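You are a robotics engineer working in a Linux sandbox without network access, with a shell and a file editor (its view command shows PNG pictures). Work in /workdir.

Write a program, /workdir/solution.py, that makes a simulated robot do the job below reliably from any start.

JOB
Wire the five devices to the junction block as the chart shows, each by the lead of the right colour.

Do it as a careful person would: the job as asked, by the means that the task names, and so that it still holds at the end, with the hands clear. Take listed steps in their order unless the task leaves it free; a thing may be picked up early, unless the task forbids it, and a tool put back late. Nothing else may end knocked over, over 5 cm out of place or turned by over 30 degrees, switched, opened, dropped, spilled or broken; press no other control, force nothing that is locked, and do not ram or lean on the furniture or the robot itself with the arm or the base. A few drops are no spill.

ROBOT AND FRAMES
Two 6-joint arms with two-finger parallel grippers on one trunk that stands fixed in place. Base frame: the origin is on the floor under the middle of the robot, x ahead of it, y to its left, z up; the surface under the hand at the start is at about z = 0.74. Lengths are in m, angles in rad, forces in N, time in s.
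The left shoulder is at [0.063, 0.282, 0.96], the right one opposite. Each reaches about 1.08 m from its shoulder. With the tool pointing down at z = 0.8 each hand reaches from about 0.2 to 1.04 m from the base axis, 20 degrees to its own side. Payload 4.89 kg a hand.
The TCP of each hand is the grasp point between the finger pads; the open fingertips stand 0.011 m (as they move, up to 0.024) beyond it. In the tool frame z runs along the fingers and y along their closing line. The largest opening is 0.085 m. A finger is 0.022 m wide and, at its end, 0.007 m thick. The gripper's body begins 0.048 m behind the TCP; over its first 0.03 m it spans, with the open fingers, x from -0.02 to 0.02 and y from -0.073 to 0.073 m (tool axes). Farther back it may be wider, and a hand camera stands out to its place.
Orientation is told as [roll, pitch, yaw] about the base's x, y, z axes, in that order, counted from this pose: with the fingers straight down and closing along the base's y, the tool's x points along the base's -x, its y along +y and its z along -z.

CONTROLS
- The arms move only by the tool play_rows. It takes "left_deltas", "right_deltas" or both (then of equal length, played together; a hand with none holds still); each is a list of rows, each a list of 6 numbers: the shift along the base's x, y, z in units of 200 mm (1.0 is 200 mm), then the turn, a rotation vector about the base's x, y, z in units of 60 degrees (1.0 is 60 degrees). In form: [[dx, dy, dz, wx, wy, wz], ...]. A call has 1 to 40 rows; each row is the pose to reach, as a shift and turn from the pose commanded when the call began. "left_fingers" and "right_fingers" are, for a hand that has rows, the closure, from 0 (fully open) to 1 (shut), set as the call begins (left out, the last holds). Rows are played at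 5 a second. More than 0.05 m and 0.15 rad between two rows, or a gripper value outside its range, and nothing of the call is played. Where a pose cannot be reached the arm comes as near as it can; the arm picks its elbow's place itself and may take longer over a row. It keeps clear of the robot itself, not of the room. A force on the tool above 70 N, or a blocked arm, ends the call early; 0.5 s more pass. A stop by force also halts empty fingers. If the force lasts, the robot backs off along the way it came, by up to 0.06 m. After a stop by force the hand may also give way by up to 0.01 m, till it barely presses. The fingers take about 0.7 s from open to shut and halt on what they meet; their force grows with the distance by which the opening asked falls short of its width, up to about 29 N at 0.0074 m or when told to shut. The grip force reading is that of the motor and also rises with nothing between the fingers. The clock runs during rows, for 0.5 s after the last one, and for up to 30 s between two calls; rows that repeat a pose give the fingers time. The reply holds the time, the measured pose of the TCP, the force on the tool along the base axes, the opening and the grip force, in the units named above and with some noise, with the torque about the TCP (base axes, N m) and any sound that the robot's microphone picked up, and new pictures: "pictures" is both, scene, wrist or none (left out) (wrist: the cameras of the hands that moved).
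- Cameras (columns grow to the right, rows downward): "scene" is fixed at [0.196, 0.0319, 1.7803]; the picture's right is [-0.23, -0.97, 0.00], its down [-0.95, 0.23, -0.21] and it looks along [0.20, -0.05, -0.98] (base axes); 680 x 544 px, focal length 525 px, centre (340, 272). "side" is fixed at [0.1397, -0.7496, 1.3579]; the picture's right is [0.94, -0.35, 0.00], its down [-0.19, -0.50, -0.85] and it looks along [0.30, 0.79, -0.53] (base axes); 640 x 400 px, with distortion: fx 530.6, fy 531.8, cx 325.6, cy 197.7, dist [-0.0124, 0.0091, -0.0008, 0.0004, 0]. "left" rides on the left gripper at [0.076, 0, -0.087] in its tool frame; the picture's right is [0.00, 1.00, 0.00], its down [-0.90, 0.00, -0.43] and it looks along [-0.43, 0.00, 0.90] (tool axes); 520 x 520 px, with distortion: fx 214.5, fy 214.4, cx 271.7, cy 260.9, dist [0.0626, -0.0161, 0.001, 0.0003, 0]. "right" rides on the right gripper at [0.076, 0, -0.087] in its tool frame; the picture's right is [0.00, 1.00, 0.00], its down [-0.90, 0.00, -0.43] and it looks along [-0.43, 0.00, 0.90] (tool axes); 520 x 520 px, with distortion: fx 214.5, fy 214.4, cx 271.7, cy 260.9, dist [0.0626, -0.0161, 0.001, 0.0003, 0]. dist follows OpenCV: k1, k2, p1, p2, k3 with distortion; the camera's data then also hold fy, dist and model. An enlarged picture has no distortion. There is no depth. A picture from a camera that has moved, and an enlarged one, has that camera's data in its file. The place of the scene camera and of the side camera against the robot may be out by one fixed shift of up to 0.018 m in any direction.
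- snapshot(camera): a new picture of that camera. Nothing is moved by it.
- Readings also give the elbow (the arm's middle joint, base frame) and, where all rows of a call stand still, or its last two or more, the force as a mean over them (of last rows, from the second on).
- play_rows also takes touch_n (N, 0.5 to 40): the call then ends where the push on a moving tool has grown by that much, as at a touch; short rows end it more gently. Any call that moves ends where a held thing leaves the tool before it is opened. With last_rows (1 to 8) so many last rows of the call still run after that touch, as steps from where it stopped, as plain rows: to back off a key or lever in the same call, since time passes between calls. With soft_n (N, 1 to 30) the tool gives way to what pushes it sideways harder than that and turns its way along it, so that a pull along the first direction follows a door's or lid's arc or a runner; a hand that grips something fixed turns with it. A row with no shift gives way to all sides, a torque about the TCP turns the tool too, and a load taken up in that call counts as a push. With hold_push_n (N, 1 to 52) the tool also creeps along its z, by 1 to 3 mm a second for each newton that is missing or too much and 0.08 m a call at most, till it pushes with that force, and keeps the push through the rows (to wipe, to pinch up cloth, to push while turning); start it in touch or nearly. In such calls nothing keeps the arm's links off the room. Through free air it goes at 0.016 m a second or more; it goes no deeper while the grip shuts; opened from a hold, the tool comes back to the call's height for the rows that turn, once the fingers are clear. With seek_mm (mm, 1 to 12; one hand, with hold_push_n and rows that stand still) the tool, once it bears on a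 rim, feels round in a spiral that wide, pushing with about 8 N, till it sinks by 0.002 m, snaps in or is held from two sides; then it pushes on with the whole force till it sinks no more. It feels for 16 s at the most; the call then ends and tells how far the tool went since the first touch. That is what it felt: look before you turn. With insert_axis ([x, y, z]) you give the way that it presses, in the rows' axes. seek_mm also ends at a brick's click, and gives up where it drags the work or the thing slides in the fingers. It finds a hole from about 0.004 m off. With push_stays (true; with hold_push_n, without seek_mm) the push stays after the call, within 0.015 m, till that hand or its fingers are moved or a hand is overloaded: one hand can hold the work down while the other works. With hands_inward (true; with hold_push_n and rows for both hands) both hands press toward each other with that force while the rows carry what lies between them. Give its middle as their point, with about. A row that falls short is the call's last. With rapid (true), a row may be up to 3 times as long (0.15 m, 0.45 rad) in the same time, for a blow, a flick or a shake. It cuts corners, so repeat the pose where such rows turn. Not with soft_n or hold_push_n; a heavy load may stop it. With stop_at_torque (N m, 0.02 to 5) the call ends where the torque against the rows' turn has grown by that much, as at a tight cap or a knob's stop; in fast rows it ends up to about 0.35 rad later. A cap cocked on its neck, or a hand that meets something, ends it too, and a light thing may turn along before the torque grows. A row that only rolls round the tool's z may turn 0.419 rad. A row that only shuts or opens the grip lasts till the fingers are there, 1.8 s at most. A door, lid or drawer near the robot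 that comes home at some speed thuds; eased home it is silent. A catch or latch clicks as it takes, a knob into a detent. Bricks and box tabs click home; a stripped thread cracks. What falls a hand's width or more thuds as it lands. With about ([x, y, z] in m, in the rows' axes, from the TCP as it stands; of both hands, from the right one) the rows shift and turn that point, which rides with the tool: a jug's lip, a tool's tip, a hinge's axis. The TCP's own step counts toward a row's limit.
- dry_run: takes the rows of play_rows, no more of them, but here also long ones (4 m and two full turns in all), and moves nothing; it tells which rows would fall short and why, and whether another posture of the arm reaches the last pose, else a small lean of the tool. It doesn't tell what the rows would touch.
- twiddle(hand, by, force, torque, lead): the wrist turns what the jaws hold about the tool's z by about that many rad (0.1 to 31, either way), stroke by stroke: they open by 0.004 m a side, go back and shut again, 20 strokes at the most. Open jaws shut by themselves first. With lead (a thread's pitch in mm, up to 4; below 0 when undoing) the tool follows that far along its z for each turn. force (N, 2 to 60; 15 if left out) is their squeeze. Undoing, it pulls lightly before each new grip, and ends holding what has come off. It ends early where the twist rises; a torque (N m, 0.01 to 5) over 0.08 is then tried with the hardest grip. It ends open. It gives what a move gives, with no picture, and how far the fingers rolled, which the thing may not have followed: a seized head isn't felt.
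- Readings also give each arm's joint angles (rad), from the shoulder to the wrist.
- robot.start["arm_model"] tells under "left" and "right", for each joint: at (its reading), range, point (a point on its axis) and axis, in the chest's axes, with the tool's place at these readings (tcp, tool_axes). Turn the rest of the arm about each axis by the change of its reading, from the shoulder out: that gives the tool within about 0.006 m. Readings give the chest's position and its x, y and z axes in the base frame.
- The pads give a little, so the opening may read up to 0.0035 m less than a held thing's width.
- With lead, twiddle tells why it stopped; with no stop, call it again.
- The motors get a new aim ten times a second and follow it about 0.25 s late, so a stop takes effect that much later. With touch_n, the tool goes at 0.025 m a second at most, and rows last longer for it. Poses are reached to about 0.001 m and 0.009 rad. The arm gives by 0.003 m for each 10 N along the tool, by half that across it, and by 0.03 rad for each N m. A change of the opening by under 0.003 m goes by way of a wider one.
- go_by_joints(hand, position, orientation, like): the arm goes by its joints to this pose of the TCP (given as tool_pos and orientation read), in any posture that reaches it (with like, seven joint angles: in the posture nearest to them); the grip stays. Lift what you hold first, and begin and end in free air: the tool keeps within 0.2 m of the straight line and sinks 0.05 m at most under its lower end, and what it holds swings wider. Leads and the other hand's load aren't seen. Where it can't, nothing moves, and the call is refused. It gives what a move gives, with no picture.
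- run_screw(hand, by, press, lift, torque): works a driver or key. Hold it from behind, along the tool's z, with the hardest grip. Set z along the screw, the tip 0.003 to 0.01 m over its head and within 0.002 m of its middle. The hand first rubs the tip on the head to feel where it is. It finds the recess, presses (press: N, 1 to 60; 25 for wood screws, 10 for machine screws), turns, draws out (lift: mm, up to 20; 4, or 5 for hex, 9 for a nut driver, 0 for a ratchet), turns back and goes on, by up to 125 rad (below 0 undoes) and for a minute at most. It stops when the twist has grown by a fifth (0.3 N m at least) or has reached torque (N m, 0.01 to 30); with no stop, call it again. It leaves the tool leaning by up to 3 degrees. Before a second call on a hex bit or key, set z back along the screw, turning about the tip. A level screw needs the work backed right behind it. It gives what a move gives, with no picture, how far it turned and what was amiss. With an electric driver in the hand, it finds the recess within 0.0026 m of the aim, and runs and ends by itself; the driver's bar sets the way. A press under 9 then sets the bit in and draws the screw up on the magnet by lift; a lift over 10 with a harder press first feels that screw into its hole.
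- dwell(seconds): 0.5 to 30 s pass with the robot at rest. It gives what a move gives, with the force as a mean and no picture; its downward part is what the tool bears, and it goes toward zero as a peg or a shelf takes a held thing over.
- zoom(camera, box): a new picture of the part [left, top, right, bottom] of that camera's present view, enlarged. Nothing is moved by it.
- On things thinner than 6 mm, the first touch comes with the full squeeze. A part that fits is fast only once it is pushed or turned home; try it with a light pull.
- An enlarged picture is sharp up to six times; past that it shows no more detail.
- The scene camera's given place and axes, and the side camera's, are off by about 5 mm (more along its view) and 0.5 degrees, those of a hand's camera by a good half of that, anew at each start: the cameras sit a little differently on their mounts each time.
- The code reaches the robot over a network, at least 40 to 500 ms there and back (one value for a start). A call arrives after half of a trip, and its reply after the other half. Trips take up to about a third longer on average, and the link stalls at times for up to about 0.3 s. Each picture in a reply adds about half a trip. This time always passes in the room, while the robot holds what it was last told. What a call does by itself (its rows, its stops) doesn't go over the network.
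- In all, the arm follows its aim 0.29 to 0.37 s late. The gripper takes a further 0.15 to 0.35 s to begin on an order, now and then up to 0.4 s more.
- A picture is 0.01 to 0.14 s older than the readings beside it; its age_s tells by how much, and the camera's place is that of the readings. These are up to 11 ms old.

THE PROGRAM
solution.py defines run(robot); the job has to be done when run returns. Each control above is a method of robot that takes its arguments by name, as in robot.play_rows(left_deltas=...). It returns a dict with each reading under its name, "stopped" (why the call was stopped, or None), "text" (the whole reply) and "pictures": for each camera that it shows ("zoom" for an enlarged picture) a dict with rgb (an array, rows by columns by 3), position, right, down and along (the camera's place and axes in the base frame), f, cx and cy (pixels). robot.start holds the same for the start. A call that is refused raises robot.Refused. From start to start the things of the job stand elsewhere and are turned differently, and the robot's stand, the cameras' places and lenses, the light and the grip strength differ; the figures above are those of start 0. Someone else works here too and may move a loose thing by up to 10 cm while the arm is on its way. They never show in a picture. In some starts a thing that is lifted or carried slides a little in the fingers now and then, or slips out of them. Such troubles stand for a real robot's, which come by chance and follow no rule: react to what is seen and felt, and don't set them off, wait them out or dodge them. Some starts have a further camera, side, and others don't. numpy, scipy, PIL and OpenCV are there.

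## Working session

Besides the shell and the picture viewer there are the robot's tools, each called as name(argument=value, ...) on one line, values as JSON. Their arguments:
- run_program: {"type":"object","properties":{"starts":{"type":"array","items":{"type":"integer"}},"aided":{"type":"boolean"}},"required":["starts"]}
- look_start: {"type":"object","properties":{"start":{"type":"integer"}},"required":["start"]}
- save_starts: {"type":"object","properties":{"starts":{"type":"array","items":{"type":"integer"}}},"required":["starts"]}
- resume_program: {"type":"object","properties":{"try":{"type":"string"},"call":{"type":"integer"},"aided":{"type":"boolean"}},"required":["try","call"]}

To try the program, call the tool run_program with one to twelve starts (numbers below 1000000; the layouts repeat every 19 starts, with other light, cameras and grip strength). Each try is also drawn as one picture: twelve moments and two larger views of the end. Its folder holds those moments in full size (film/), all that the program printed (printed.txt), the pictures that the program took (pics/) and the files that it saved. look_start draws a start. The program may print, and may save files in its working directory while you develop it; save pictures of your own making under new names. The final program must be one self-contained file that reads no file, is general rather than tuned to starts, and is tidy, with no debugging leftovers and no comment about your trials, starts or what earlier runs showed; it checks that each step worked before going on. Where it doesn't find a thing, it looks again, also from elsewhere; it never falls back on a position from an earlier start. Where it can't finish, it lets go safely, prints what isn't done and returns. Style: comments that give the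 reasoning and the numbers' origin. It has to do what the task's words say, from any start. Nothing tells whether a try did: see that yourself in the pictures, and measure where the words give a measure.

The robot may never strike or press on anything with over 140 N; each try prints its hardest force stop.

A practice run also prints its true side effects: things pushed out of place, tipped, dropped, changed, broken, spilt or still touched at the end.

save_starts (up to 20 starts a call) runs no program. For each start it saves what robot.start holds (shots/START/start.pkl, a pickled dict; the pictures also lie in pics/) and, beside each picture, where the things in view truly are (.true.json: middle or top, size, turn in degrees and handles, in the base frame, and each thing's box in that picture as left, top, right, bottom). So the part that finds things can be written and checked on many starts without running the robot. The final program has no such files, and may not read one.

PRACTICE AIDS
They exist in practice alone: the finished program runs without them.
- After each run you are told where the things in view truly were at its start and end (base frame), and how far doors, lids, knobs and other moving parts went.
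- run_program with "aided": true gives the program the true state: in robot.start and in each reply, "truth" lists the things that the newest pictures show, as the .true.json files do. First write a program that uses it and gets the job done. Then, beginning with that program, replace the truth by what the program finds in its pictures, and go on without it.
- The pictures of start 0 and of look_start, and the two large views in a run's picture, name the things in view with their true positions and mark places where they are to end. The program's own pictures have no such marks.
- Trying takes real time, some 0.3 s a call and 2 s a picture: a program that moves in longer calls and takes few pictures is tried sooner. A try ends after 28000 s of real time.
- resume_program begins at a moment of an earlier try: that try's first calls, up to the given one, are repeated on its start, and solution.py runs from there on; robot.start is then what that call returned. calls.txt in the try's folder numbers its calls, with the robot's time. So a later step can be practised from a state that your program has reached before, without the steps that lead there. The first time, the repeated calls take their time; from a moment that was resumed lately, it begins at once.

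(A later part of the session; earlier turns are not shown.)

```bash
cd /workdir/dev; cat nn.sh; ./nn.sh 018_start58 | cut -c1-170 | head -150; ls ../runs/018_start58/pics | grep side | head -50 | tr '\n' ' '
```

```text
#!/bin/bash
# nn.sh RUN [from] [to]: brief notes
grep -vE "heard.*snap|changed by|seated|outermost|dry " ../runs/$1/notes.txt | awk -v a=${2:-0} -v b=${3:-99999} '$1>=a && $1<=b' | sed -E 's/ +/ /g; s/ 0\.74[0-9]*\]/]/; s/([0-9]\.[0-9]{4})[0-9]+/\1/g' | cut -c1-170
 21 row [0.5588 0.3601 0.7788] [0.5593 0.0725 0.7787] [ 0.5601 -0.3102 0.7789] 0.0001
 24 chart [(array([0, 1, 2, 3, 4]), np.float64(0.49)), (array([0, 1, 2, 3, 4]), np.float64(0.48)), (array([1, 4, 6, 2, 5]), np.float64(0.25))]
 27 edge -0.3469
 30 ROUND 0 yellow 1 clock 57.1
 30 yellow plug [0.5335 0.107] -1.51 score 1.4 room 0.0 crowding 0.02 covered 0
 30 yellow plug [0.489 0.1068] -1.54 score 1.47 room 0.004 crowding 0.02 covered 0
 32 shift [5.0, 2.542, 0.12, 0.005, 0.0, 0.04, 0.0] 0.22 [0.4914 0.1535 0.7646 0.9986] -> [0.4391 0.1165 0.7706 1.5986] top 0.801
 35 close 0.012 0.0 [0. 0. 0.]
 40 take high 0.0001 width 0.0035
 46 ROUND 1 yellow 2 clock 102.2
 46 yellow plug [0.531 0.079] -1.38 score 1.45 room 0.0 crowding 0.0 covered 0
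 46 yellow plug [0.4378 0.0672] -1.59 score 1.55 room 0.045 crowding 0.01 covered 0
 46 lay out [0.4367 0.3697 0.741 ] [0.2884 0.1684 0.741 ]
 49 yellow plug [0.4391 0.0691] -1.59 score 1.6 room 0.045 crowding 0.0 covered 0
 53 take high 0.0004 width 0.0136
 55 lifted 0.2 True [0. 1. 0.7] 0.0136
 57 lifted 0.35 True [-0.6 0.8 -0.6] 0.0136
 59 lifted 0.45 True [ 0.7 -0.2 -0.8] 0.0136
 61 lifted 0.57 True [-0.3 1.2 -0.3] 0.0136
 63 laid [ 0.4799 0.3696 1.3313 -0.001 0.421 0.005 ] [0.2 0.3 0. ] 0.0136
 65 laid [ 0.4794 0.3696 1.2612 -0.001 0.421 0.005 ] [ 0. 0.3 -0.5] 0.0136
 67 laid [ 0.332 0.1681 1.011 0.002 0.422 -0.004 ] [-0.1 -0.4 -1.1] 0.0136
 70 to 4 held [ 1.2926 -0.3372 -0.1187] 0.109 0.88
 70 lay down [0.4073 0.0547 0.741 ]
 78 ROUND 2 yellow 3 clock 182.1
 78 yellow plug [0.4083 0.0513] -0.14 score 1.53 room 0.045 crowding 0.0 covered 0
 78 lay out [0.4367 0.3697 0.741 ] [0.2884 0.1684 0.741 ]
 81 yellow plug [0.4085 0.0521] -0.14 score 1.59 room 0.045 crowding 0.0 covered 0
 85 take high 0.0007 width 0.0136
 87 lifted 0.2 True [-0.8 0. -0.8] 0.0136
 89 lifted 0.35 True [ 0.4 0.1 -0.4] 0.0136
 91 lifted 0.45 True [ 0. -0.3 0.1] 0.0136
 93 lifted 0.57 True [-0.3 -0.3 -0.3] 0.0136
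 95 laid [0.4802 0.3692 1.3307 0.002 0.42 0. ] [-0.1 0. -0.6] 0.0136
 97 laid [0.4797 0.37 1.2617 0.002 0.42 0.002 ] [-0.7 0.4 0.4] 0.0136
 99 laid [ 0.3321 0.1686 1.0101 0.007 0.416 -0.009 ] [-0.8 0.3 0.4] 0.0136
 102 to 4 held [ 0.1615 -0.292 0.1023] -0.011 0.94
 104 pushed 0.0136 [-1.8 0. -0.9] [0.0003 0.0001 0.0004] {'snap'}
 111 ROUND 3 yellow 1 clock 258.3
 111 yellow plug [0.3984 0.362] 1.07 score 1.56 room 0.045 crowding 0.16 covered 0
 114 yellow plug [0.3988 0.3622] 1.07 score 1.58 room 0.045 crowding 0.17 covered 0
 118 take high 0.0018 width 0.0136
 121 to 0 held [-0.1012 -0.4157 0.1427] 0.01 0.87
 123 pushed 0.0136 [-1.4 -1. -1.2] [ 0.0009 0.0002 -0.0001] {'snap'}
 130 ROUND 4 white 1 clock 301.0
 130 white plug [ 0.4902 -0.1093] 0.94 score 1.48 room 0.028 crowding 0.0 covered 0
 130 lay out [ 0.3924 -0.0054 0.741 ] [ 0.2831 -0.2302 0.741 ]
 134 white plug [ 0.4908 -0.1116] 0.94 score 1.58 room 0.026 crowding 0.0 covered 0
 139 take high 0.0005 width 0.014
 141 lifted 0.2 True [-1. 0.7 -0.5] 0.014
 143 lifted 0.35 True [-0.5 -0.6 -1.3] 0.014
 145 lifted 0.45 True [ 0.4 -0.4 -0.3] 0.014
 147 lifted 0.57 True [-1. 0.4 0.1] 0.014
 149 laid [ 0.4366 -0.0049 1.3318 0.002 0.426 0. ] [-0.6 0.4 0.2] 0.014
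 151 laid [ 0.4354 -0.0061 1.261 0.003 0.417 -0.002 ] [-0.4 -0.6 -0.1] 0.014
 153 laid [ 0.3268 -0.2299 1.0106 0.003 0.417 -0.002 ] [-0.6 -0.2 0.8] 0.014
 156 to 12 held [ 1.346 -0.9201 -0.361 ] 0.06 0.86
 158 pushed 0.014 [ 0.1 0.1 -1.5] [-0.0001 0.0001 0.0005] {'snap'}
 165 ROUND 5 white 1 clock 386.3
 165 white plug [ 0.3634 -0.0229] 1.04 score 1.49 room 0.045 crowding 0.0 covered 0
 168 white plug [ 0.3633 -0.0249] 1.05 score 1.58 room 0.045 crowding 0.0 covered 0
 172 take high 0.0006 width 0.014
 175 to 8 held [ 1.3427 -0.6462 0.2202] 0.032 0.87
 177 pushed 0.014 [-0.6 -0.7 0. ] [-0.0018 0.0005 -0.0002] {'snap'}
 184 ROUND 6 green 1 clock 428.1
 184 green plug [0.4216 0.1345] -1.15 score 1.45 room 0.045 crowding 0.47 covered 0
 184 lay out [ 0.3179 -0.2605 0.741 ] [ 0.2751 -0.0142 0.741 ]
 187 green plug [0.4231 0.1361] -1.15 score 1.59 room 0.045 crowding 0.41 covered 0
 187 green plug [0.3795 0.131] -1.71 score 1.45 room 0.045 crowding 0.0 covered 0
 187 lay out [0.3923 0.0846 0.741 ] [ 0.2802 -0.1388 0.741 ]
 190 green plug [0.3815 0.1317] -1.69 score 1.47 room 0.045 crowding 0.14 covered 0
 194 take high 0.0006 width 0.0139
 196 lifted 0.2 True [ 0.3 -0.1 -0.3] 0.0139
 198 lifted 0.35 True [-0.1 0.2 -0.3] 0.0139
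 200 lifted 0.45 True [-0.4 0.2 1.1] 0.0139
 202 short [ 0.379 0.1372 1.2249 -1.686 0.419 -0.005 ] [ 0.3792 0.1379 1.3087 -1.686 0.42 0. ]
 202 lifted 0.57 False [-0.5 0. 0. ] 0.0139
 204 laid [ 0.435 0.0847 1.3311 -0.004 0.424 0.002 ] [ 0.3 -0.4 -0.6] 0.0137
 206 laid [ 0.4349 0.0843 1.2608 0.003 0.419 -0.002 ] [ 0.2 0.8 -0.9] 0.0137
 208 laid [ 0.3236 -0.1385 1.0114 0.004 0.417 -0.002 ] [ 0.4 0.7 -0.6] 0.0137
 211 to 11 held [-0.3934 -0.3833 -1.3198] 0.068 0.84
 213 pushed 0.0137 [-1. 0.1 0.9] [ 0.0001 -0.0001 0.0003] {'snap'}
 220 ROUND 7 green 1 clock 502.3
 220 green plug [ 0.4939 -0.0866] -0.04 score 1.53 room 0.008 crowding 0.55 covered 0
 221 shift [5.0, 0.6, 0.12, 0.075, 0.0, 0.03, 0.0] 0.27 [ 0.4489 -0.086 0.7646 0.5584] -> [ 0.3627 -0.0503 0.7706 -0.0416] top 0.801
 223 close 0.045 0.0 [-0.0001 -0.002 0. ]
 227 take high 0.0003 width 0.0039
 228 heard 229 pop
 237 check 8 None 0.0003
 239 check 11 0.0013 0.0008
 241 check 12 0.0009 0.0008
 244 check 0 -0.0003 -0.0001
 246 check 4 -0.0001 -0.0002
 249 ROUND 8 green 2 clock 553.8
 249 green plug [ 0.4123 -0.0465] 0.55 score 1.54 room 0.045 crowding 0.32 covered 0
 252 green plug [ 0.4138 -0.0473] 0.52 score 1.57 room 0.045 crowding 0.63 covered 0
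 253 shift [5.0, 0.0, 0.12, 0.005, 0.0, 0.002, 0.0] 0.12 [ 0.3754 -0.0719 0.7646 0.6351] -> [ 0.3554 -0.0158 0.7706 0.6351] top 0.801
 255 close 0.045 0.0 [-0.0006 0.0008 0. ]
 259 take high 0.0007 width 0.0035
 265 ROUND 9 green 3 clock 588.9
 265 green plug [0.3866 0.022] 1.08 score 1.57 room 0.045 crowding 0.0 covered 0
 268 green plug [0.3884 0.0214] 1.07 score 1.6 room 0.045 crowding 0.0 covered 0
 272 take high 0.0004 width 0.0136
 275 to 5 held [-0.4649 -0.3505 -0.1974] 0.006 0.83
 277 pushed 0.0136 [-1.7 0.3 0.4] [ 0.0005 -0.0001 0.0001] {'snap'}
 284 ROUND 10 white 1 clock 630.2
 284 white plug [ 0.4538 -0.0291] 0.81 score 1.5 room 0.045 crowding 0.0 covered 0
 287 white plug [ 0.4547 -0.0307] 0.81 score 1.58 room 0.045 crowding 0.0 covered 0
 291 take high 0.0005 width 0.0137
 294 to 8 held [ 0.8854 -0.3139 0.3752] 0.021 0.89
 296 pushed 0.0137 [-2.8 0. -0.3] [-0.0007 0. -0.0002] {'snap'}
 303 ROUND 11 blue 1 clock 671.3
 303 blue plug [ 0.3951 -0.1235] 1.86 score 1.09 room 0.045 crowding 0.5 covered 12
 303 blue plug [ 0.33 -0.1471] 1.96 score 1.31 room 0.045 crowding 0.0 covered 3
 305 shift [8.0, 3.142, 0.12, 0.047, 0.001, 0.066, -0.5] 0.26 [ 0.4128 -0.1828 0.7646 -1.3699] -> [ 0.3948 -0.2609 0.7706 -1.8699] top 0.813
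 307 close 0.045 0.0 [-0. 0. 0.]
 311 take high 0.0006 width 0.0033
 317 ROUND 12 blue 2 clock 716.0
 317 blue plug [ 0.4129 -0.2] 1.28 score 1.56 room 0.045 crowding 0.0 covered 0
 317 lay out [0.4369 0.2647 0.741 ] [0.2868 0.0648 0.741 ]
 322 blue plug [ 0.4145 -0.2015] 1.28 score 1.6 room 0.045 crowding 0.0 covered 0
 326 take high 0.0007 width 0.0141
 328 lifted 0.2 True [ 0. -0.8 0.3] 0.0141
 330 lifted 0.35 True [ 0. 0.3 -0.1] 0.0141
 332 short [ 0.4124 -0.2067 1.1631 1.274 0.419 -0.005 ] [ 0.4133 -0.2081 1.1887 1.27 0.42 0. ]
 332 lifted 0.45 False [-0.1 -0.3 0.5] 0.0141
 334 short [ 0.4121 -0.2056 1.1667 1.277 0.414 -0.011 ] [ 0.4124 -0.2067 1.3087 1.274 0.42 0. ]
 334 lifted 0.57 False [ 0.5 1. -0.5] 0.0141
 336 laid [0.4796 0.2638 1.3302 0.004 0.419 0.009 ] [ 0.5 -0.1 -1.1] 0.0141
 338 laid [ 0.4805 0.2652 1.2601 0. 0.422 -0.002 ] [-0.9 1.3 0.3] 0.0141
 340 laid [ 0.3302 0.0654 1.0105 0.003 0.417 -0.009 ] [-0.4 -1.2 -0.7] 0.0141
 343 to 7 held [-0.8508 -0.2923 0.4369] 0.012 0.84
 345 pushed 0.0141 [-0.5 -0.5 -0.5] [0.0004 0. 0. ] {'snap'}
 352 ROUND 13 blue 1 clock 794.5
 352 blue plug [0.3869 0.262] 1.03 score 1.58 room 0.045 crowding 0.89 covered 0
 353 shift [5.0, 0.0, 0.12, 0.005, 0.0, 0.018, 0.0] 0.14 [0.3638 0.2235 0.7646 1.1234] -> [0.3839 0.1812 0.7706 1.1234] top 0.801
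 355 close 0.045 0.0 [ 0.0018 -0.0009 0. ]
 359 take high 0.0006 width 0.0031
 365 ROUND 14 blue 2 clock 826.4
 365 blue plug [0.4027 0.2219] 1.16 score 1.59 room 0.045 crowding 0.0 covered 0
 368 blue plug [0.404 0.2212] 1.15 score 1.6 room 0.045 crowding 0.0 covered 0
 372 take high 0.0006 width 0.0139
 375 to 1 held [-0.2291 -0.4458 0.0907] -0.005 0.87
 377 pushed 0.0139 [-0.1 -0.1 -0.6] [0.0012 0. 0.0001] {'snap'}
 384 ROUND 15 red 1 clock 866.6
 384 red plug [0.4077 0.1005] -0.9 score 1.53 room 0.045 crowding 0.0 covered 0
 384 lay out [ 0.3026 -0.1255 0.741 ] [0.2757 0.123 0.741 ]
 387 red plug [0.408 0.102] -0.89 score 1.59 room 0.045 crowding 0.0 covered 0
 391 take high 0.0007 width 0.0137
 393 lifted 0.2 True [-0.7 0.2 0.2] 0.0137
000_side.json 000_side.png 074_side.json 074_side.png 076_side.json 076_side.png 079_side.json 079_side.png 082_side.json 082_side.png 084_side.json 084_side.png 086_side.json 086_side.png 089_side.json 089_side.png 112_side.json 112_side.png 115_side.json 115_side.png 117_side.json 117_side.png 119_side.json 119_side.png 122_side.json 122_side.png 124_side.json 124_side.png 126_side.json 126_side.png 174_side.json 174_side.png 176_side.json 176_side.png 179_side.json 179_side.png 181_side.json 181_side.png 183_side.json 183_side.png 185_side.json 185_side.png 187_side.json 187_side.png 234_side.json 234_side.png 237_side.json 237_side.png 239_side.json 239_side.png 
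```

```bash
cd /workdir/dev; cat ov.py; cat > t_side.py <<'E'
import sys,glob,numpy as np
from PIL import Image
run=sys.argv[1]; lo,hi=int(sys.argv[2]),int(sys.argv[3])
fs=sorted(glob.glob(f'../runs/{run}/pics/*_side.png'))[1:][lo:hi]
ims=[Image.open(f).convert('RGB') for f in fs]
w,h=ims[0].size
cols=3
M=Image.new('RGB',(cols*w,((len(ims)+cols-1)//cols)*h))
for i,im in enumerate(ims): M.paste(im,((i%cols)*w,(i//cols)*h))
M.save('v/a.png'); print(M.size, fs)
E
python t_side.py 018_start58 7 14
```

```text
"""ov.py RUN:call ... : overviews at (or just before) those calls; RUN:lo-hi all between"""
from rl import *
ims=[]
for a in sys.argv[1:]:
    r,c=a.split(':');R=Run(r);ov=R.overviews()
    sel=[]
    for q in c.split(','):
        if '-' in q:
            lo,hi=map(int,q.split('-'));sel+=[p for p in ov if lo-2<=p[0]['n']<=hi]
        else: sel.append([p for p in ov if p[0]['n']<=int(q)][-1])
    for pair in sel:
        m=R.row.point(-0.2,0,0)
        pts=sol.grid(m+[0.23,0.47,0.004],(0,-1,0),(-1,0,0),625,280,0.0015)
        im=np.zeros((280,625,3),np.uint8)
        for z in pair:
            p=R.pic(z);h=p.holds(pts,1);im[h]=np.clip(p.sample(pts)[h]*1.3,0,255)
        cv2.putText(im,f"{r[-2:]} n={pair[1]['n']}",(4,270),0,0.55,(0,255,0),1);ims.append(im)
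mont(ims,3,'../v/a.png')Traceback (most recent call last):
  File "/workdir/dev/t_side.py", line 10, in <module>
    M.save('v/a.png'); print(M.size, fs)
    ~~~~~~^^^^^^^^^^^
    fp = builtins.open(filename, "w+b")
FileNotFoundError: [Errno 2] No such file or directory: 'v/a.png'
```

View /workdir/dev/v/a.png

```text
The path /workdir/dev/v/a.png does not exist. Please provide a valid path.
```

```bash
cd /workdir/dev; sed -i "s#'v/a.png'#'../v/a.png'#" t_side.py; python t_side.py 018_start58 7 14
```

```text
(1920, 1200) ['../runs/018_start58/pics/112_side.png', '../runs/018_start58/pics/115_side.png', '../runs/018_start58/pics/117_side.png', '../runs/018_start58/pics/119_side.png', '../runs/018_start58/pics/122_side.png', '../runs/018_start58/pics/124_side.png', '../runs/018_start58/pics/126_side.png']
```

View /workdir/v/a.png

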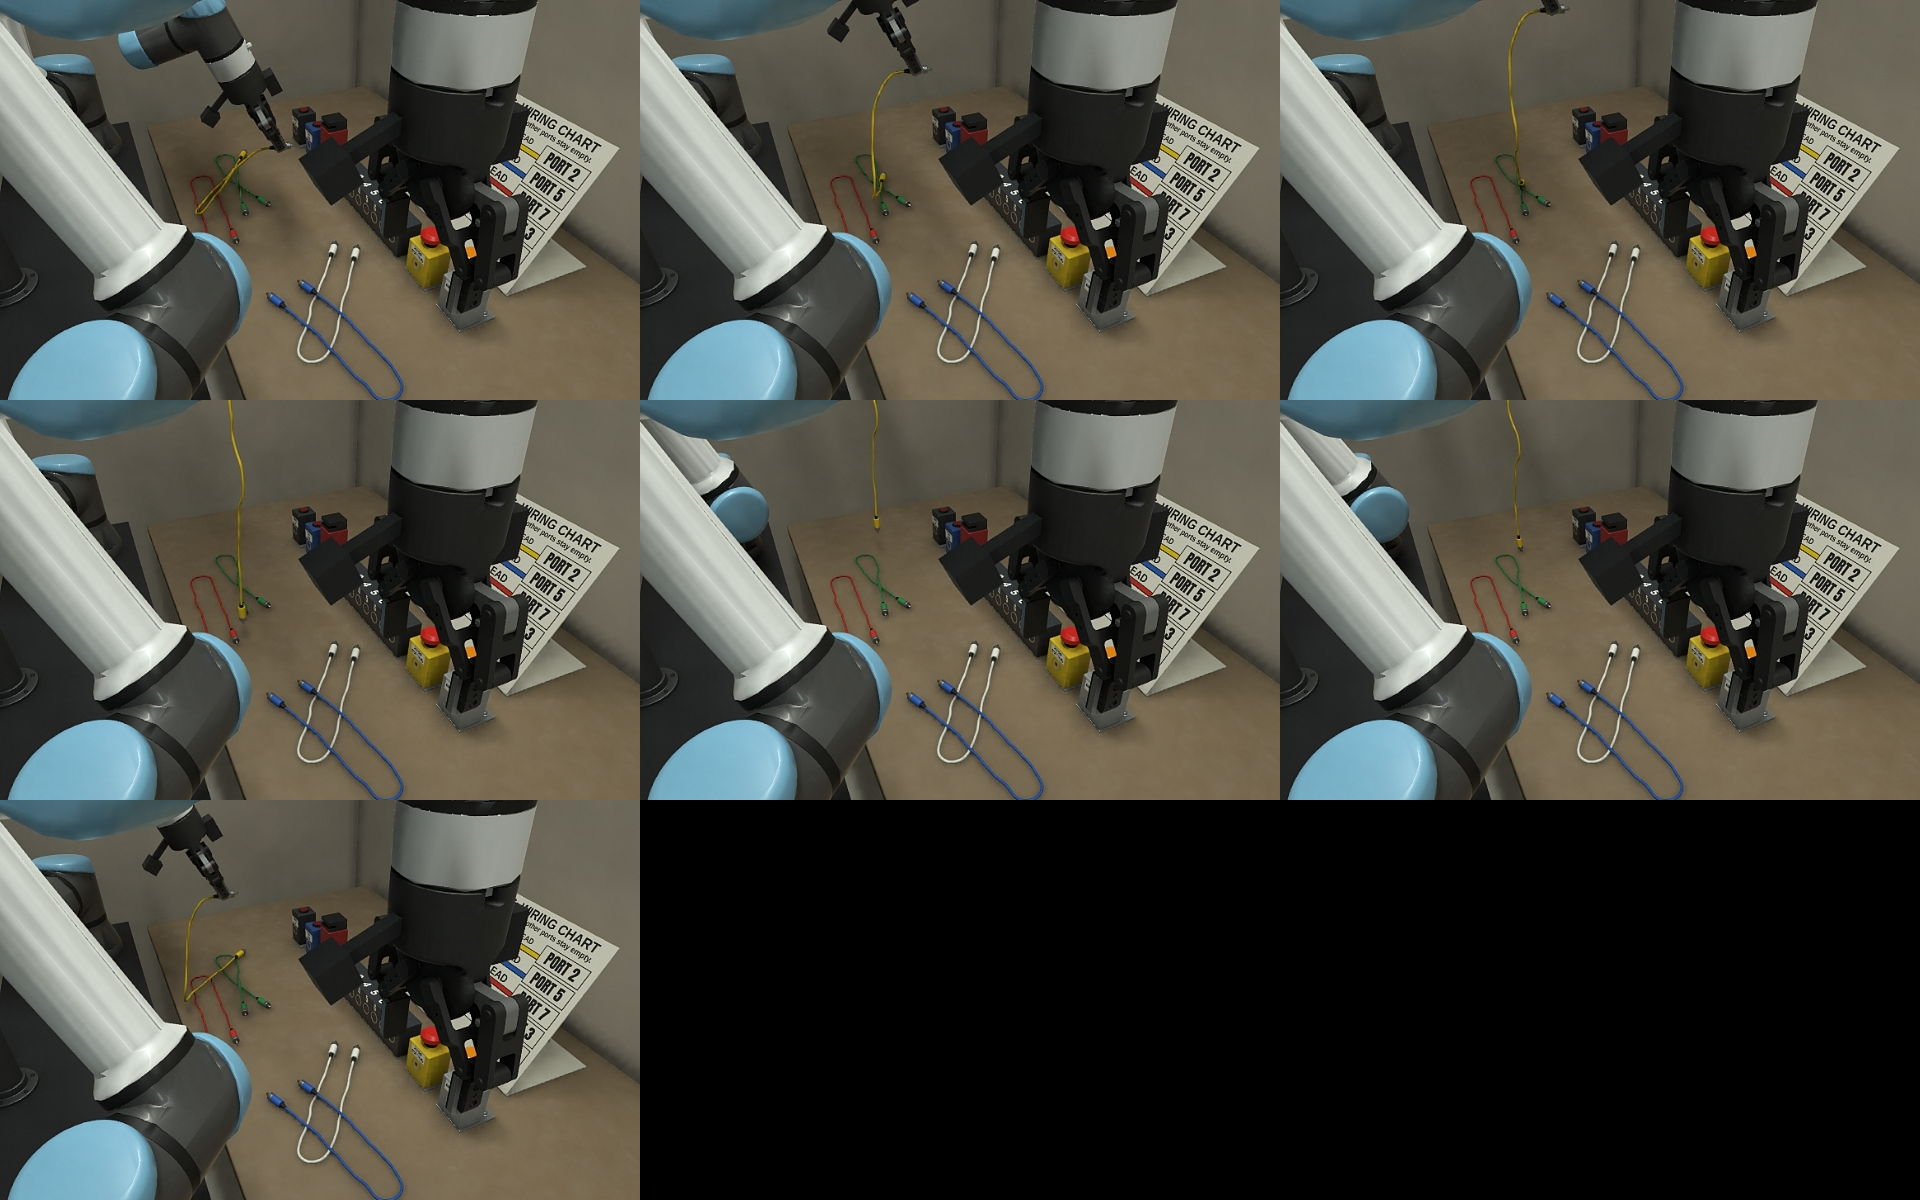

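```bash
cd /workdir/dev; ./nn.sh 018_start58 393 | grep -vE "lifted.*True|laid"; echo; ./nn.sh 018_start59 | grep -vE "lifted.*True|laid" ; python ov.py 018_start58:30-500
```

```text
 408 to 2 held [ 0.0448 -0.3008 -1.225 ] 0.111 0.86
 408 lay down [0.4521 0.1748 0.741 ]
 416 ROUND 16 red 2 clock 935.9
 416 red plug [0.4545 0.1745] 0.12 score 1.52 room 0.045 crowding 0.0 covered 0
 416 lay out [ 0.3026 -0.1255 0.741 ] [0.2757 0.123 0.741 ]
 419 red plug [0.4544 0.1747] 0.15 score 1.6 room 0.045 crowding 0.0 covered 0
 423 take high 0.0006 width 0.0136
 440 to 2 held [ 0.0619 -0.2641 0.3653] -0.005 0.9
 442 pushed 0.0136 [-0.9 -0.2 -1.6] [ 0.0005 -0.0001 -0.0004] {'snap'}
 449 ROUND 17 red 1 clock 1011.4
 449 red plug [ 0.2875 -0.1407] -1.62 score 1.56 room 0.045 crowding 0.0 covered 0
 453 red plug [ 0.2873 -0.14] -1.61 score 1.6 room 0.045 crowding 0.0 covered 0
 457 take high 0.0005 width 0.0138
 460 to 9 held [-1.0237 -0.5006 -0.8924] 0.054 0.87
 462 pushed 0.0138 [-1. 0.1 -0.6] [-0.0008 0.0002 0.0002] {'snap'}
 468 check 9 0.0007 0.0005
 470 check 11 0.0009 0.0008
 472 check 12 0.0009 0.0008
 475 check 0 -0.0003 -0.0001
 477 check 1 -0.0001 -0.0004
 479 check 2 -0.0002 -0.0005
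 481 check 4 -0.0002 -0.0002
 483 check 5 0.0003 0.0003
 485 check 7 0.0002 0.0001
 487 check 8 0.0005 0.0003

 21 row [0.5594 0.3599 0.7811] [0.5595 0.0728 0.7808] [ 0.5599 -0.3095 0.7804] 0.0001
 24 chart [(array([0, 1, 2, 3, 4]), np.float64(0.38)), (array([0, 1, 2, 3, 4]), np.float64(0.48)), (array([1, 4, 6, 2, 5]), np.float64(0.2))]
 27 edge -0.3439
 30 ROUND 0 red 1 clock 72.3
 30 red plug [0.2781 0.0989] -1.43 score 1.54 room 0.045 crowding 0.16 covered 0
 30 lay out [ 0.3955 -0.1248] [0.2829 0.0985 0.7431]
 33 red plug [0.2793 0.0986] -1.44 score 1.49 room 0.045 crowding 0.14 covered 0
 37 take high -0.0004 width 0.0132
 54 to 2 held [-0.3896 0.8942 -0.3549] 0.029 0.84
 56 pushed 0.0132 [ 0.4 0.9 -0.2] [0.0007 0.0002 0.0002] {'snap'}
 63 ROUND 1 red 1 clock 169.3
 63 red plug [ 0.3534 -0.1491] -1.53 score 1.49 room 0.045 crowding 0.0 covered 0
 66 red plug [ 0.3505 -0.1482] -1.52 score 1.53 room 0.045 crowding 0.0 covered 0
 70 take high 0.001 width 0.0134
 73 to 9 held [-0.3636 0.5761 -0.6957] 0.006 0.84
 75 pushed 0.0134 [ 0.5 0.4 -0.6] [ 0.0009 0. -0.0001] {'snap'}
 82 ROUND 2 white 1 clock 223.3
 82 white plug [ 0.5129 -0.0507] 1.58 score 1.32 room 0.0 crowding 0.0 covered 0
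 82 white plug [ 0.4687 -0.0477] 1.56 score 1.21 room 0.006 crowding 0.27 covered 1
 82 lay out [ 0.4406 -0.3647] [ 0.2922 -0.1635 0.7431]
 85 white plug [ 0.4705 -0.0481] 1.63 score 1.26 room 0.007 crowding 0.04 covered 0
 90 take high -0.0006 width 0.0137
 94 lifted 0.35 False [ 0.4 0.5 -4.1] 0.0137
 96 lifted 0.45 False [ 0.1 0.4 -5.5] 0.0137
 98 lifted 0.57 False [ 1.6 0.2 -7.6] 0.0137
 99 heard 100 pop, thud
 107 to 8 held [ 0.208 0.2694 -1.0752] 0.149 0.79
 107 lay down [ 0.4104 -0.0797]
 114 check 2 0.0006 -0.0001
 119 take high 0.0001 width 0.0141
 120 pushed 0.0141 [-1.4 -0.4 -0.7] [0.0022 0. 0.0004] {'snap'}
 124 check 2 -0.0009 0.0006
 130 check 9 None -0.0006
 133 ROUND 3 white 2 clock 343.1
 133 white plug [ 0.413 -0.0797] 0.22 score 1.46 room 0.045 crowding 0.0 covered 0
 133 lay out [ 0.4406 -0.3647] [ 0.2922 -0.1635 0.7431]
 136 white plug [ 0.4142 -0.0792] 0.22 score 1.44 room 0.045 crowding 0.0 covered 0
 140 take high -0.0003 width 0.014
 157 to 8 held [0.4441 0.7159 1.3837] 0.158 0.7
 157 lay down [ 0.4554 -0.0047]
 165 ROUND 4 red 1 clock 430.1
 165 red plug [ 0.504 -0.1899] -0.88 score 1.44 room 0.018 crowding 0.0 covered 0
 169 gone
 172 ROUND 5 red 2 clock 447.1
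 172 red plug [ 0.5447 -0.1519] -0.38 score 1.43 room 0.0 crowding 0.0 covered 0
 173 shift [8.0, 0.0, 0.12, 0.005, 0.0, 0.051, 0.0] 0.2 [ 0.5009 -0.1155 0.7667 -1.0116] -> [ 0.4117 -0.1184 0.7727 -1.0116] top 0.813
 176 close 0.009 0.0 [-0.0042 -0.0027 0. ]
 181 take high -0.0013 width 0.0029
 187 ROUND 6 red 3 clock 494.6
 187 red plug [ 0.5185 -0.1566] -0.34 score 1.5 room 0.022 crowding 0.01 covered 0
 191 red plug [ 0.5195 -0.1566] -0.34 score 1.51 room 0.021 crowding 0.0 covered 0
 196 take high -0.0008 width 0.014
 199 to 9 held [ 0.1466 0.3316 -1.0628] -0.002 0.85
 201 pushed 0.014 [-0.4 -0.6 0.3] [ 0.001 -0.0002 -0.0001] {'snap'}
 208 ROUND 7 yellow 1 clock 549.1
 208 yellow plug [0.4947 0.1094] -1.15 score 1.38 room 0.009 crowding 0.1 covered 0
 208 lay out [0.3203 0.0552] [0.2761 0.3012 0.7431]
 212 yellow plug [0.4941 0.1086] -1.14 score 1.44 room 0.01 crowding 0.02 covered 0
 217 take high 0.0003 width 0.0143
 234 to 0 held [ 0.3009 0.7705 -0.0259] 0.02 0.85
 236 pushed 0.0143 [-2.3 -0.2 -1.8] [ 0.0002 -0.0002 -0.0001] {'snap'}
 243 ROUND 8 yellow 1 clock 649.0
 243 yellow plug [0.3314 0.0839] -1.35 score 1.39 room 0.045 crowding 0.05 covered 0
 246 yellow plug [0.3318 0.0855] -1.31 score 1.43 room 0.045 crowding 0.0 covered 0
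 250 take high 0.0002 width 0.0141
 253 to 4 held [0.9781 0.5745 0.5931] 0.017 0.82
 255 pushed 0.0141 [-0.3 -2. -1.4] [-0.0011 -0.0001 -0.0005] {'snap'}
 262 ROUND 9 white 3 clock 699.3
 262 white plug [0.4123 0.0245] 0.75 score 1.48 room 0.045 crowding 1.23 covered 0
 262 white plug [ 0.4032 -0.3563] -0.97 score 1.01 room 0.045 crowding 0.44 covered 0
 262 lay out [ 0.4404 -0.0047] [ 0.2921 -0.206 0.7431]
 266 white plug [ 0.402 -0.3554] -1.03 score 1.27 room 0.045 crowding 0.51 covered 0
 270 take high 0.0014 width 0.0138
 287 to 12 held [-0.1749 0.8045 0.1344] 0.012 0.84
 289 pushed 0.0138 [-1.1 0.3 -0.2] [ 0.0005 -0.0004 0.0003] {'snap'}
 296 ROUND 10 white 1 clock 797.1
 296 white plug [0.396 0.0012] 0.81 score 1.58 room 0.045 crowding 0.64 covered 0
 297 shift [8.0, 0.0, 0.12, 0.005, 0.009, 0.031, 0.0] 0.19 [ 0.3595 -0.0464 0.7667 1.1684] -> [ 0.2989 -0.0524 0.7727 1.1684] top 0.815
 299 close 0.045 0.14 [-0. 0. 0.]
 303 take high 0.0034 width 0.0
 308 ROUND 11 white 2 clock 828.2
 308 white plug [0.394 0.0017] 1.06 score 1.59 room 0.045 crowding 0.32 covered 0
 311 white plug [ 0.3938 -0.] 1.02 score 1.59 room 0.045 crowding 0.28 covered 0
 315 take high -0.0002 width 0.014
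 318 to 8 held [1.2287 0.5581 1.3008] -0.119 0.83
 320 pushed 0.014 [ 0. -0.4 -1.5] [ 0.0017 -0. -0.0005] {'snap'}
 327 ROUND 12 green 1 clock 877.6
 327 green plug [0.3964 0.0692] -1.26 score 1.32 room 0.045 crowding 0.08 covered 0
 327 lay out [ 0.4556 -0.2597] [ 0.2942 -0.0688 0.7431]
 330 green plug [0.3978 0.0702] -1.26 score 1.36 room 0.045 crowding 0.04 covered 0
 334 take high 0.0005 width 0.0137
 351 to 5 held [ 1.2461 0.5267 -0.0388] 0.016 0.81
 353 pushed 0.0137 [-0.4 -0.1 -1.7] [-0.0015 -0.0003 -0.0001] {'snap'}
 360 ROUND 13 green 1 clock 967.7
 360 green plug [ 0.4514 -0.2526] -1.06 score 1.5 room 0.045 crowding 0.0 covered 0
 363 green plug [ 0.4528 -0.2522] -1.06 score 1.51 room 0.045 crowding 0.0 covered 0
 367 take high 0.0 width 0.0141
 370 to 11 held [ 0.6557 0.5255 -0.362 ] -0.008 0.81
 372 pushed 0.0139 [-1. -0.1 0.2] [-0.0004 -0.0005 0.0005] {'snap'}
 379 ROUND 14 blue 1 clock 1014.4
 379 blue plug [ 0.3831 -0.1969] 1.62 score 1.49 room 0.045 crowding 0.0 covered 0
 379 lay out [0.4402 0.2653] [0.2875 0.0673 0.7431]
 384 blue plug [ 0.3823 -0.1966] 1.62 score 1.53 room 0.045 crowding 0.0 covered 0
 388 take high -0.0007 width 0.014
 390 lifted 0.2 False [ 1.6 -1.1 -1.7] 0.014
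 392 lifted 0.35 False [ 2.1 -1. -3.1] 0.014
 394 lifted 0.45 False [ 3.5 -1.4 -3.6] 0.014
 396 lifted 0.57 False [ 4.1 -2. -5.4] 0.014
 406 to 7 held [-1.3779 0.7102 0.3449] 0.125 0.8
 406 lay down [ 0.4554 -0.0347]
 414 ROUND 15 blue 2 clock 1097.1
 414 blue plug [ 0.4564 -0.0409] -0.31 score 1.41 room 0.042 crowding 0.0 covered 0
 414 lay out [0.3202 0.2802] [0.2767 0.034 0.7431]
 417 blue plug [ 0.4563 -0.0401] -0.33 score 1.56 room 0.042 crowding 0.0 covered 0
 421 take high -0.0004 width 0.0133
 438 to 7 held [0.6389 0.7432 2.4456] -0.108 0.88
 440 pushed 0.0133 [ 0.4 -2.6 -0.3] [ 0.0016 -0.0001 0.0005] {'snap'}
 447 ROUND 16 blue 1 clock 1187.3
 447 blue plug [0.3054 0.2712] 1.57 score 1.47 room 0.045 crowding 0.0 covered 0
 450 blue plug [0.3047 0.272] 1.52 score 1.55 room 0.045 crowding 0.0 covered 0
 454 take high 0.0004 width 0.0138
 457 to 1 held [-0.3143 0.2925 -0.4088] 0.011 0.74
 459 pushed 0.0138 [-1.2 1.3 -0.9] [ 0.0021 -0.0003 -0.0001] {'snap'}
 465 check 0 -0.0002 -0.0001
 467 check 1 -0.0004 -0.0006
 469 check 4 -0.0001 -0.0003
 471 check 7 -0.0009 -0.0010
 474 check 2 -9.5738e-05 -0.0001
 476 check 5 -0.0005 -0.0004
 478 check 8 -0.0018 -0.0014
 480 check 9 -0.0001 -0.0006
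 482 check 11 -0.0004 -0.0005
 484 check 12 0.0019 -0.0006
 489 take high -0.0007 width 0.0141
 490 pushed 0.0141 [-0.2 -0.2 -0.5] [ 0.0008 -0.0001 -0.0006] {'snap'}
 494 check 12 -0.0006 0.0003
```

View /workdir/v/a.png

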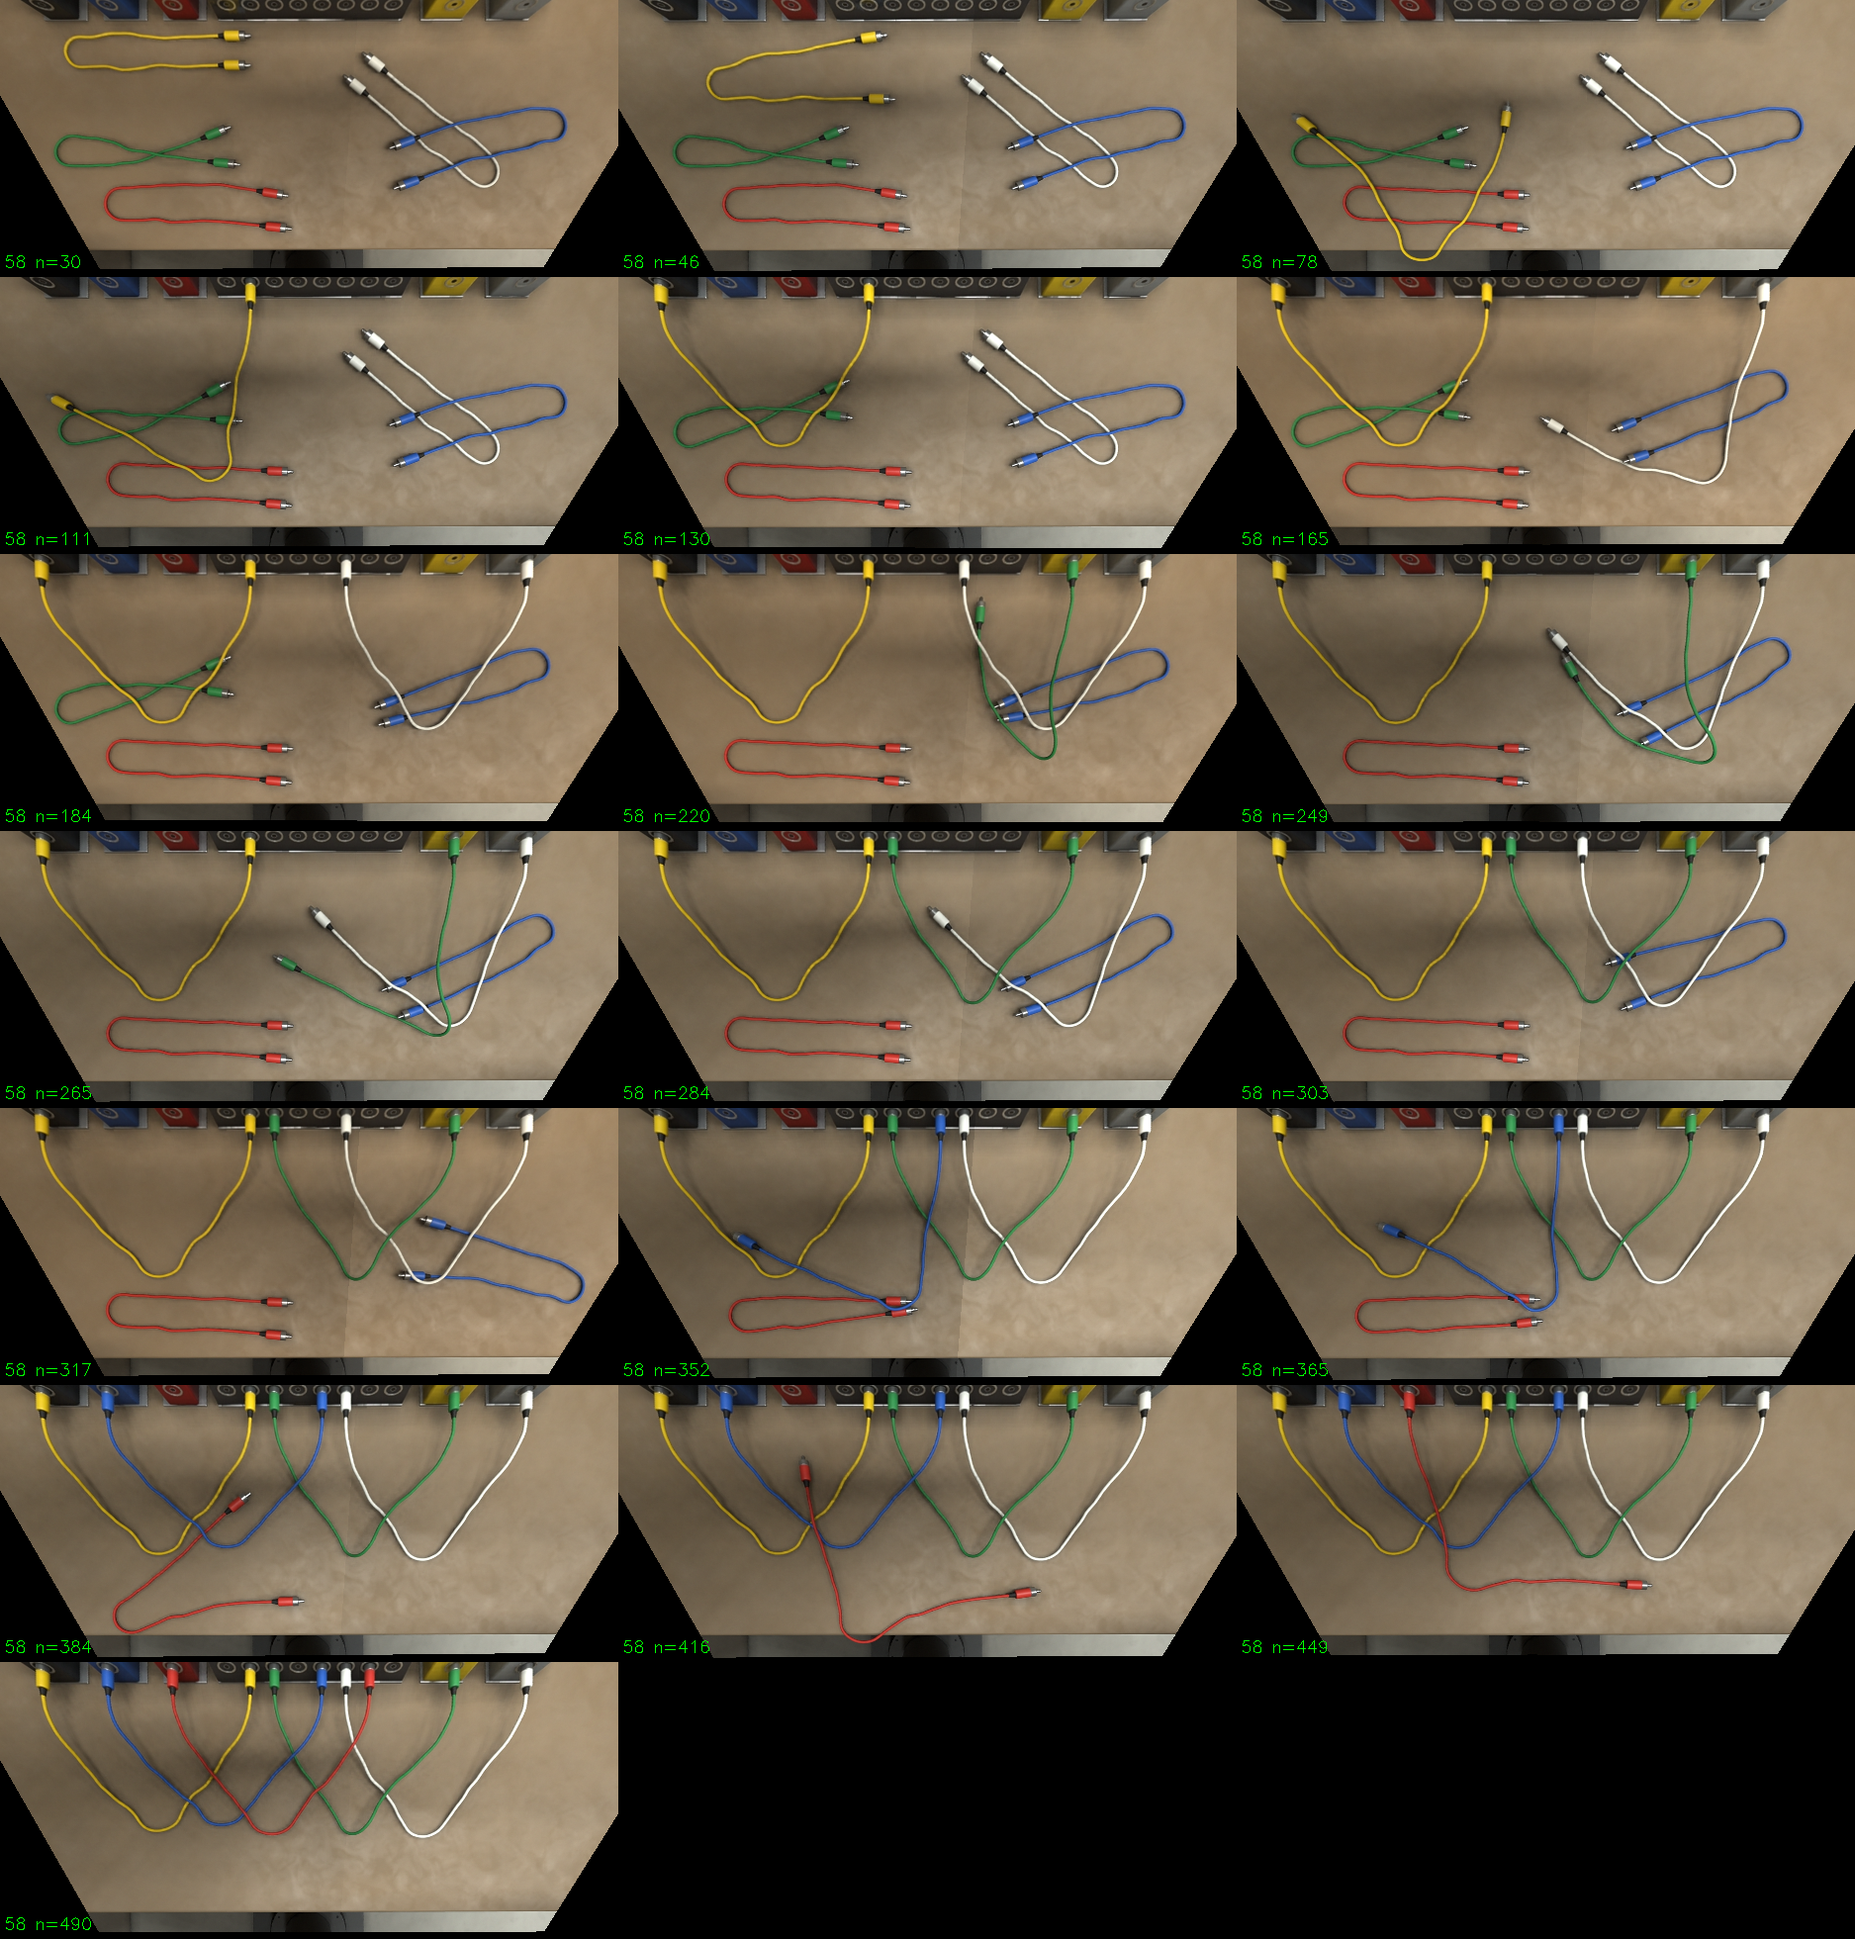

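```bash
cd /workdir/dev; python ov.py 018_start59:30-500; cp ../v/a.png ../v/b.png; python t_side.py 018_start59 7 14
```

```text
(1920, 1200) ['../runs/018_start59/pics/120_side.png', '../runs/018_start59/pics/122_side.png', '../runs/018_start59/pics/124_side.png', '../runs/018_start59/pics/127_side.png', '../runs/018_start59/pics/129_side.png', '../runs/018_start59/pics/131_side.png', '../runs/018_start59/pics/134_side.png']
```

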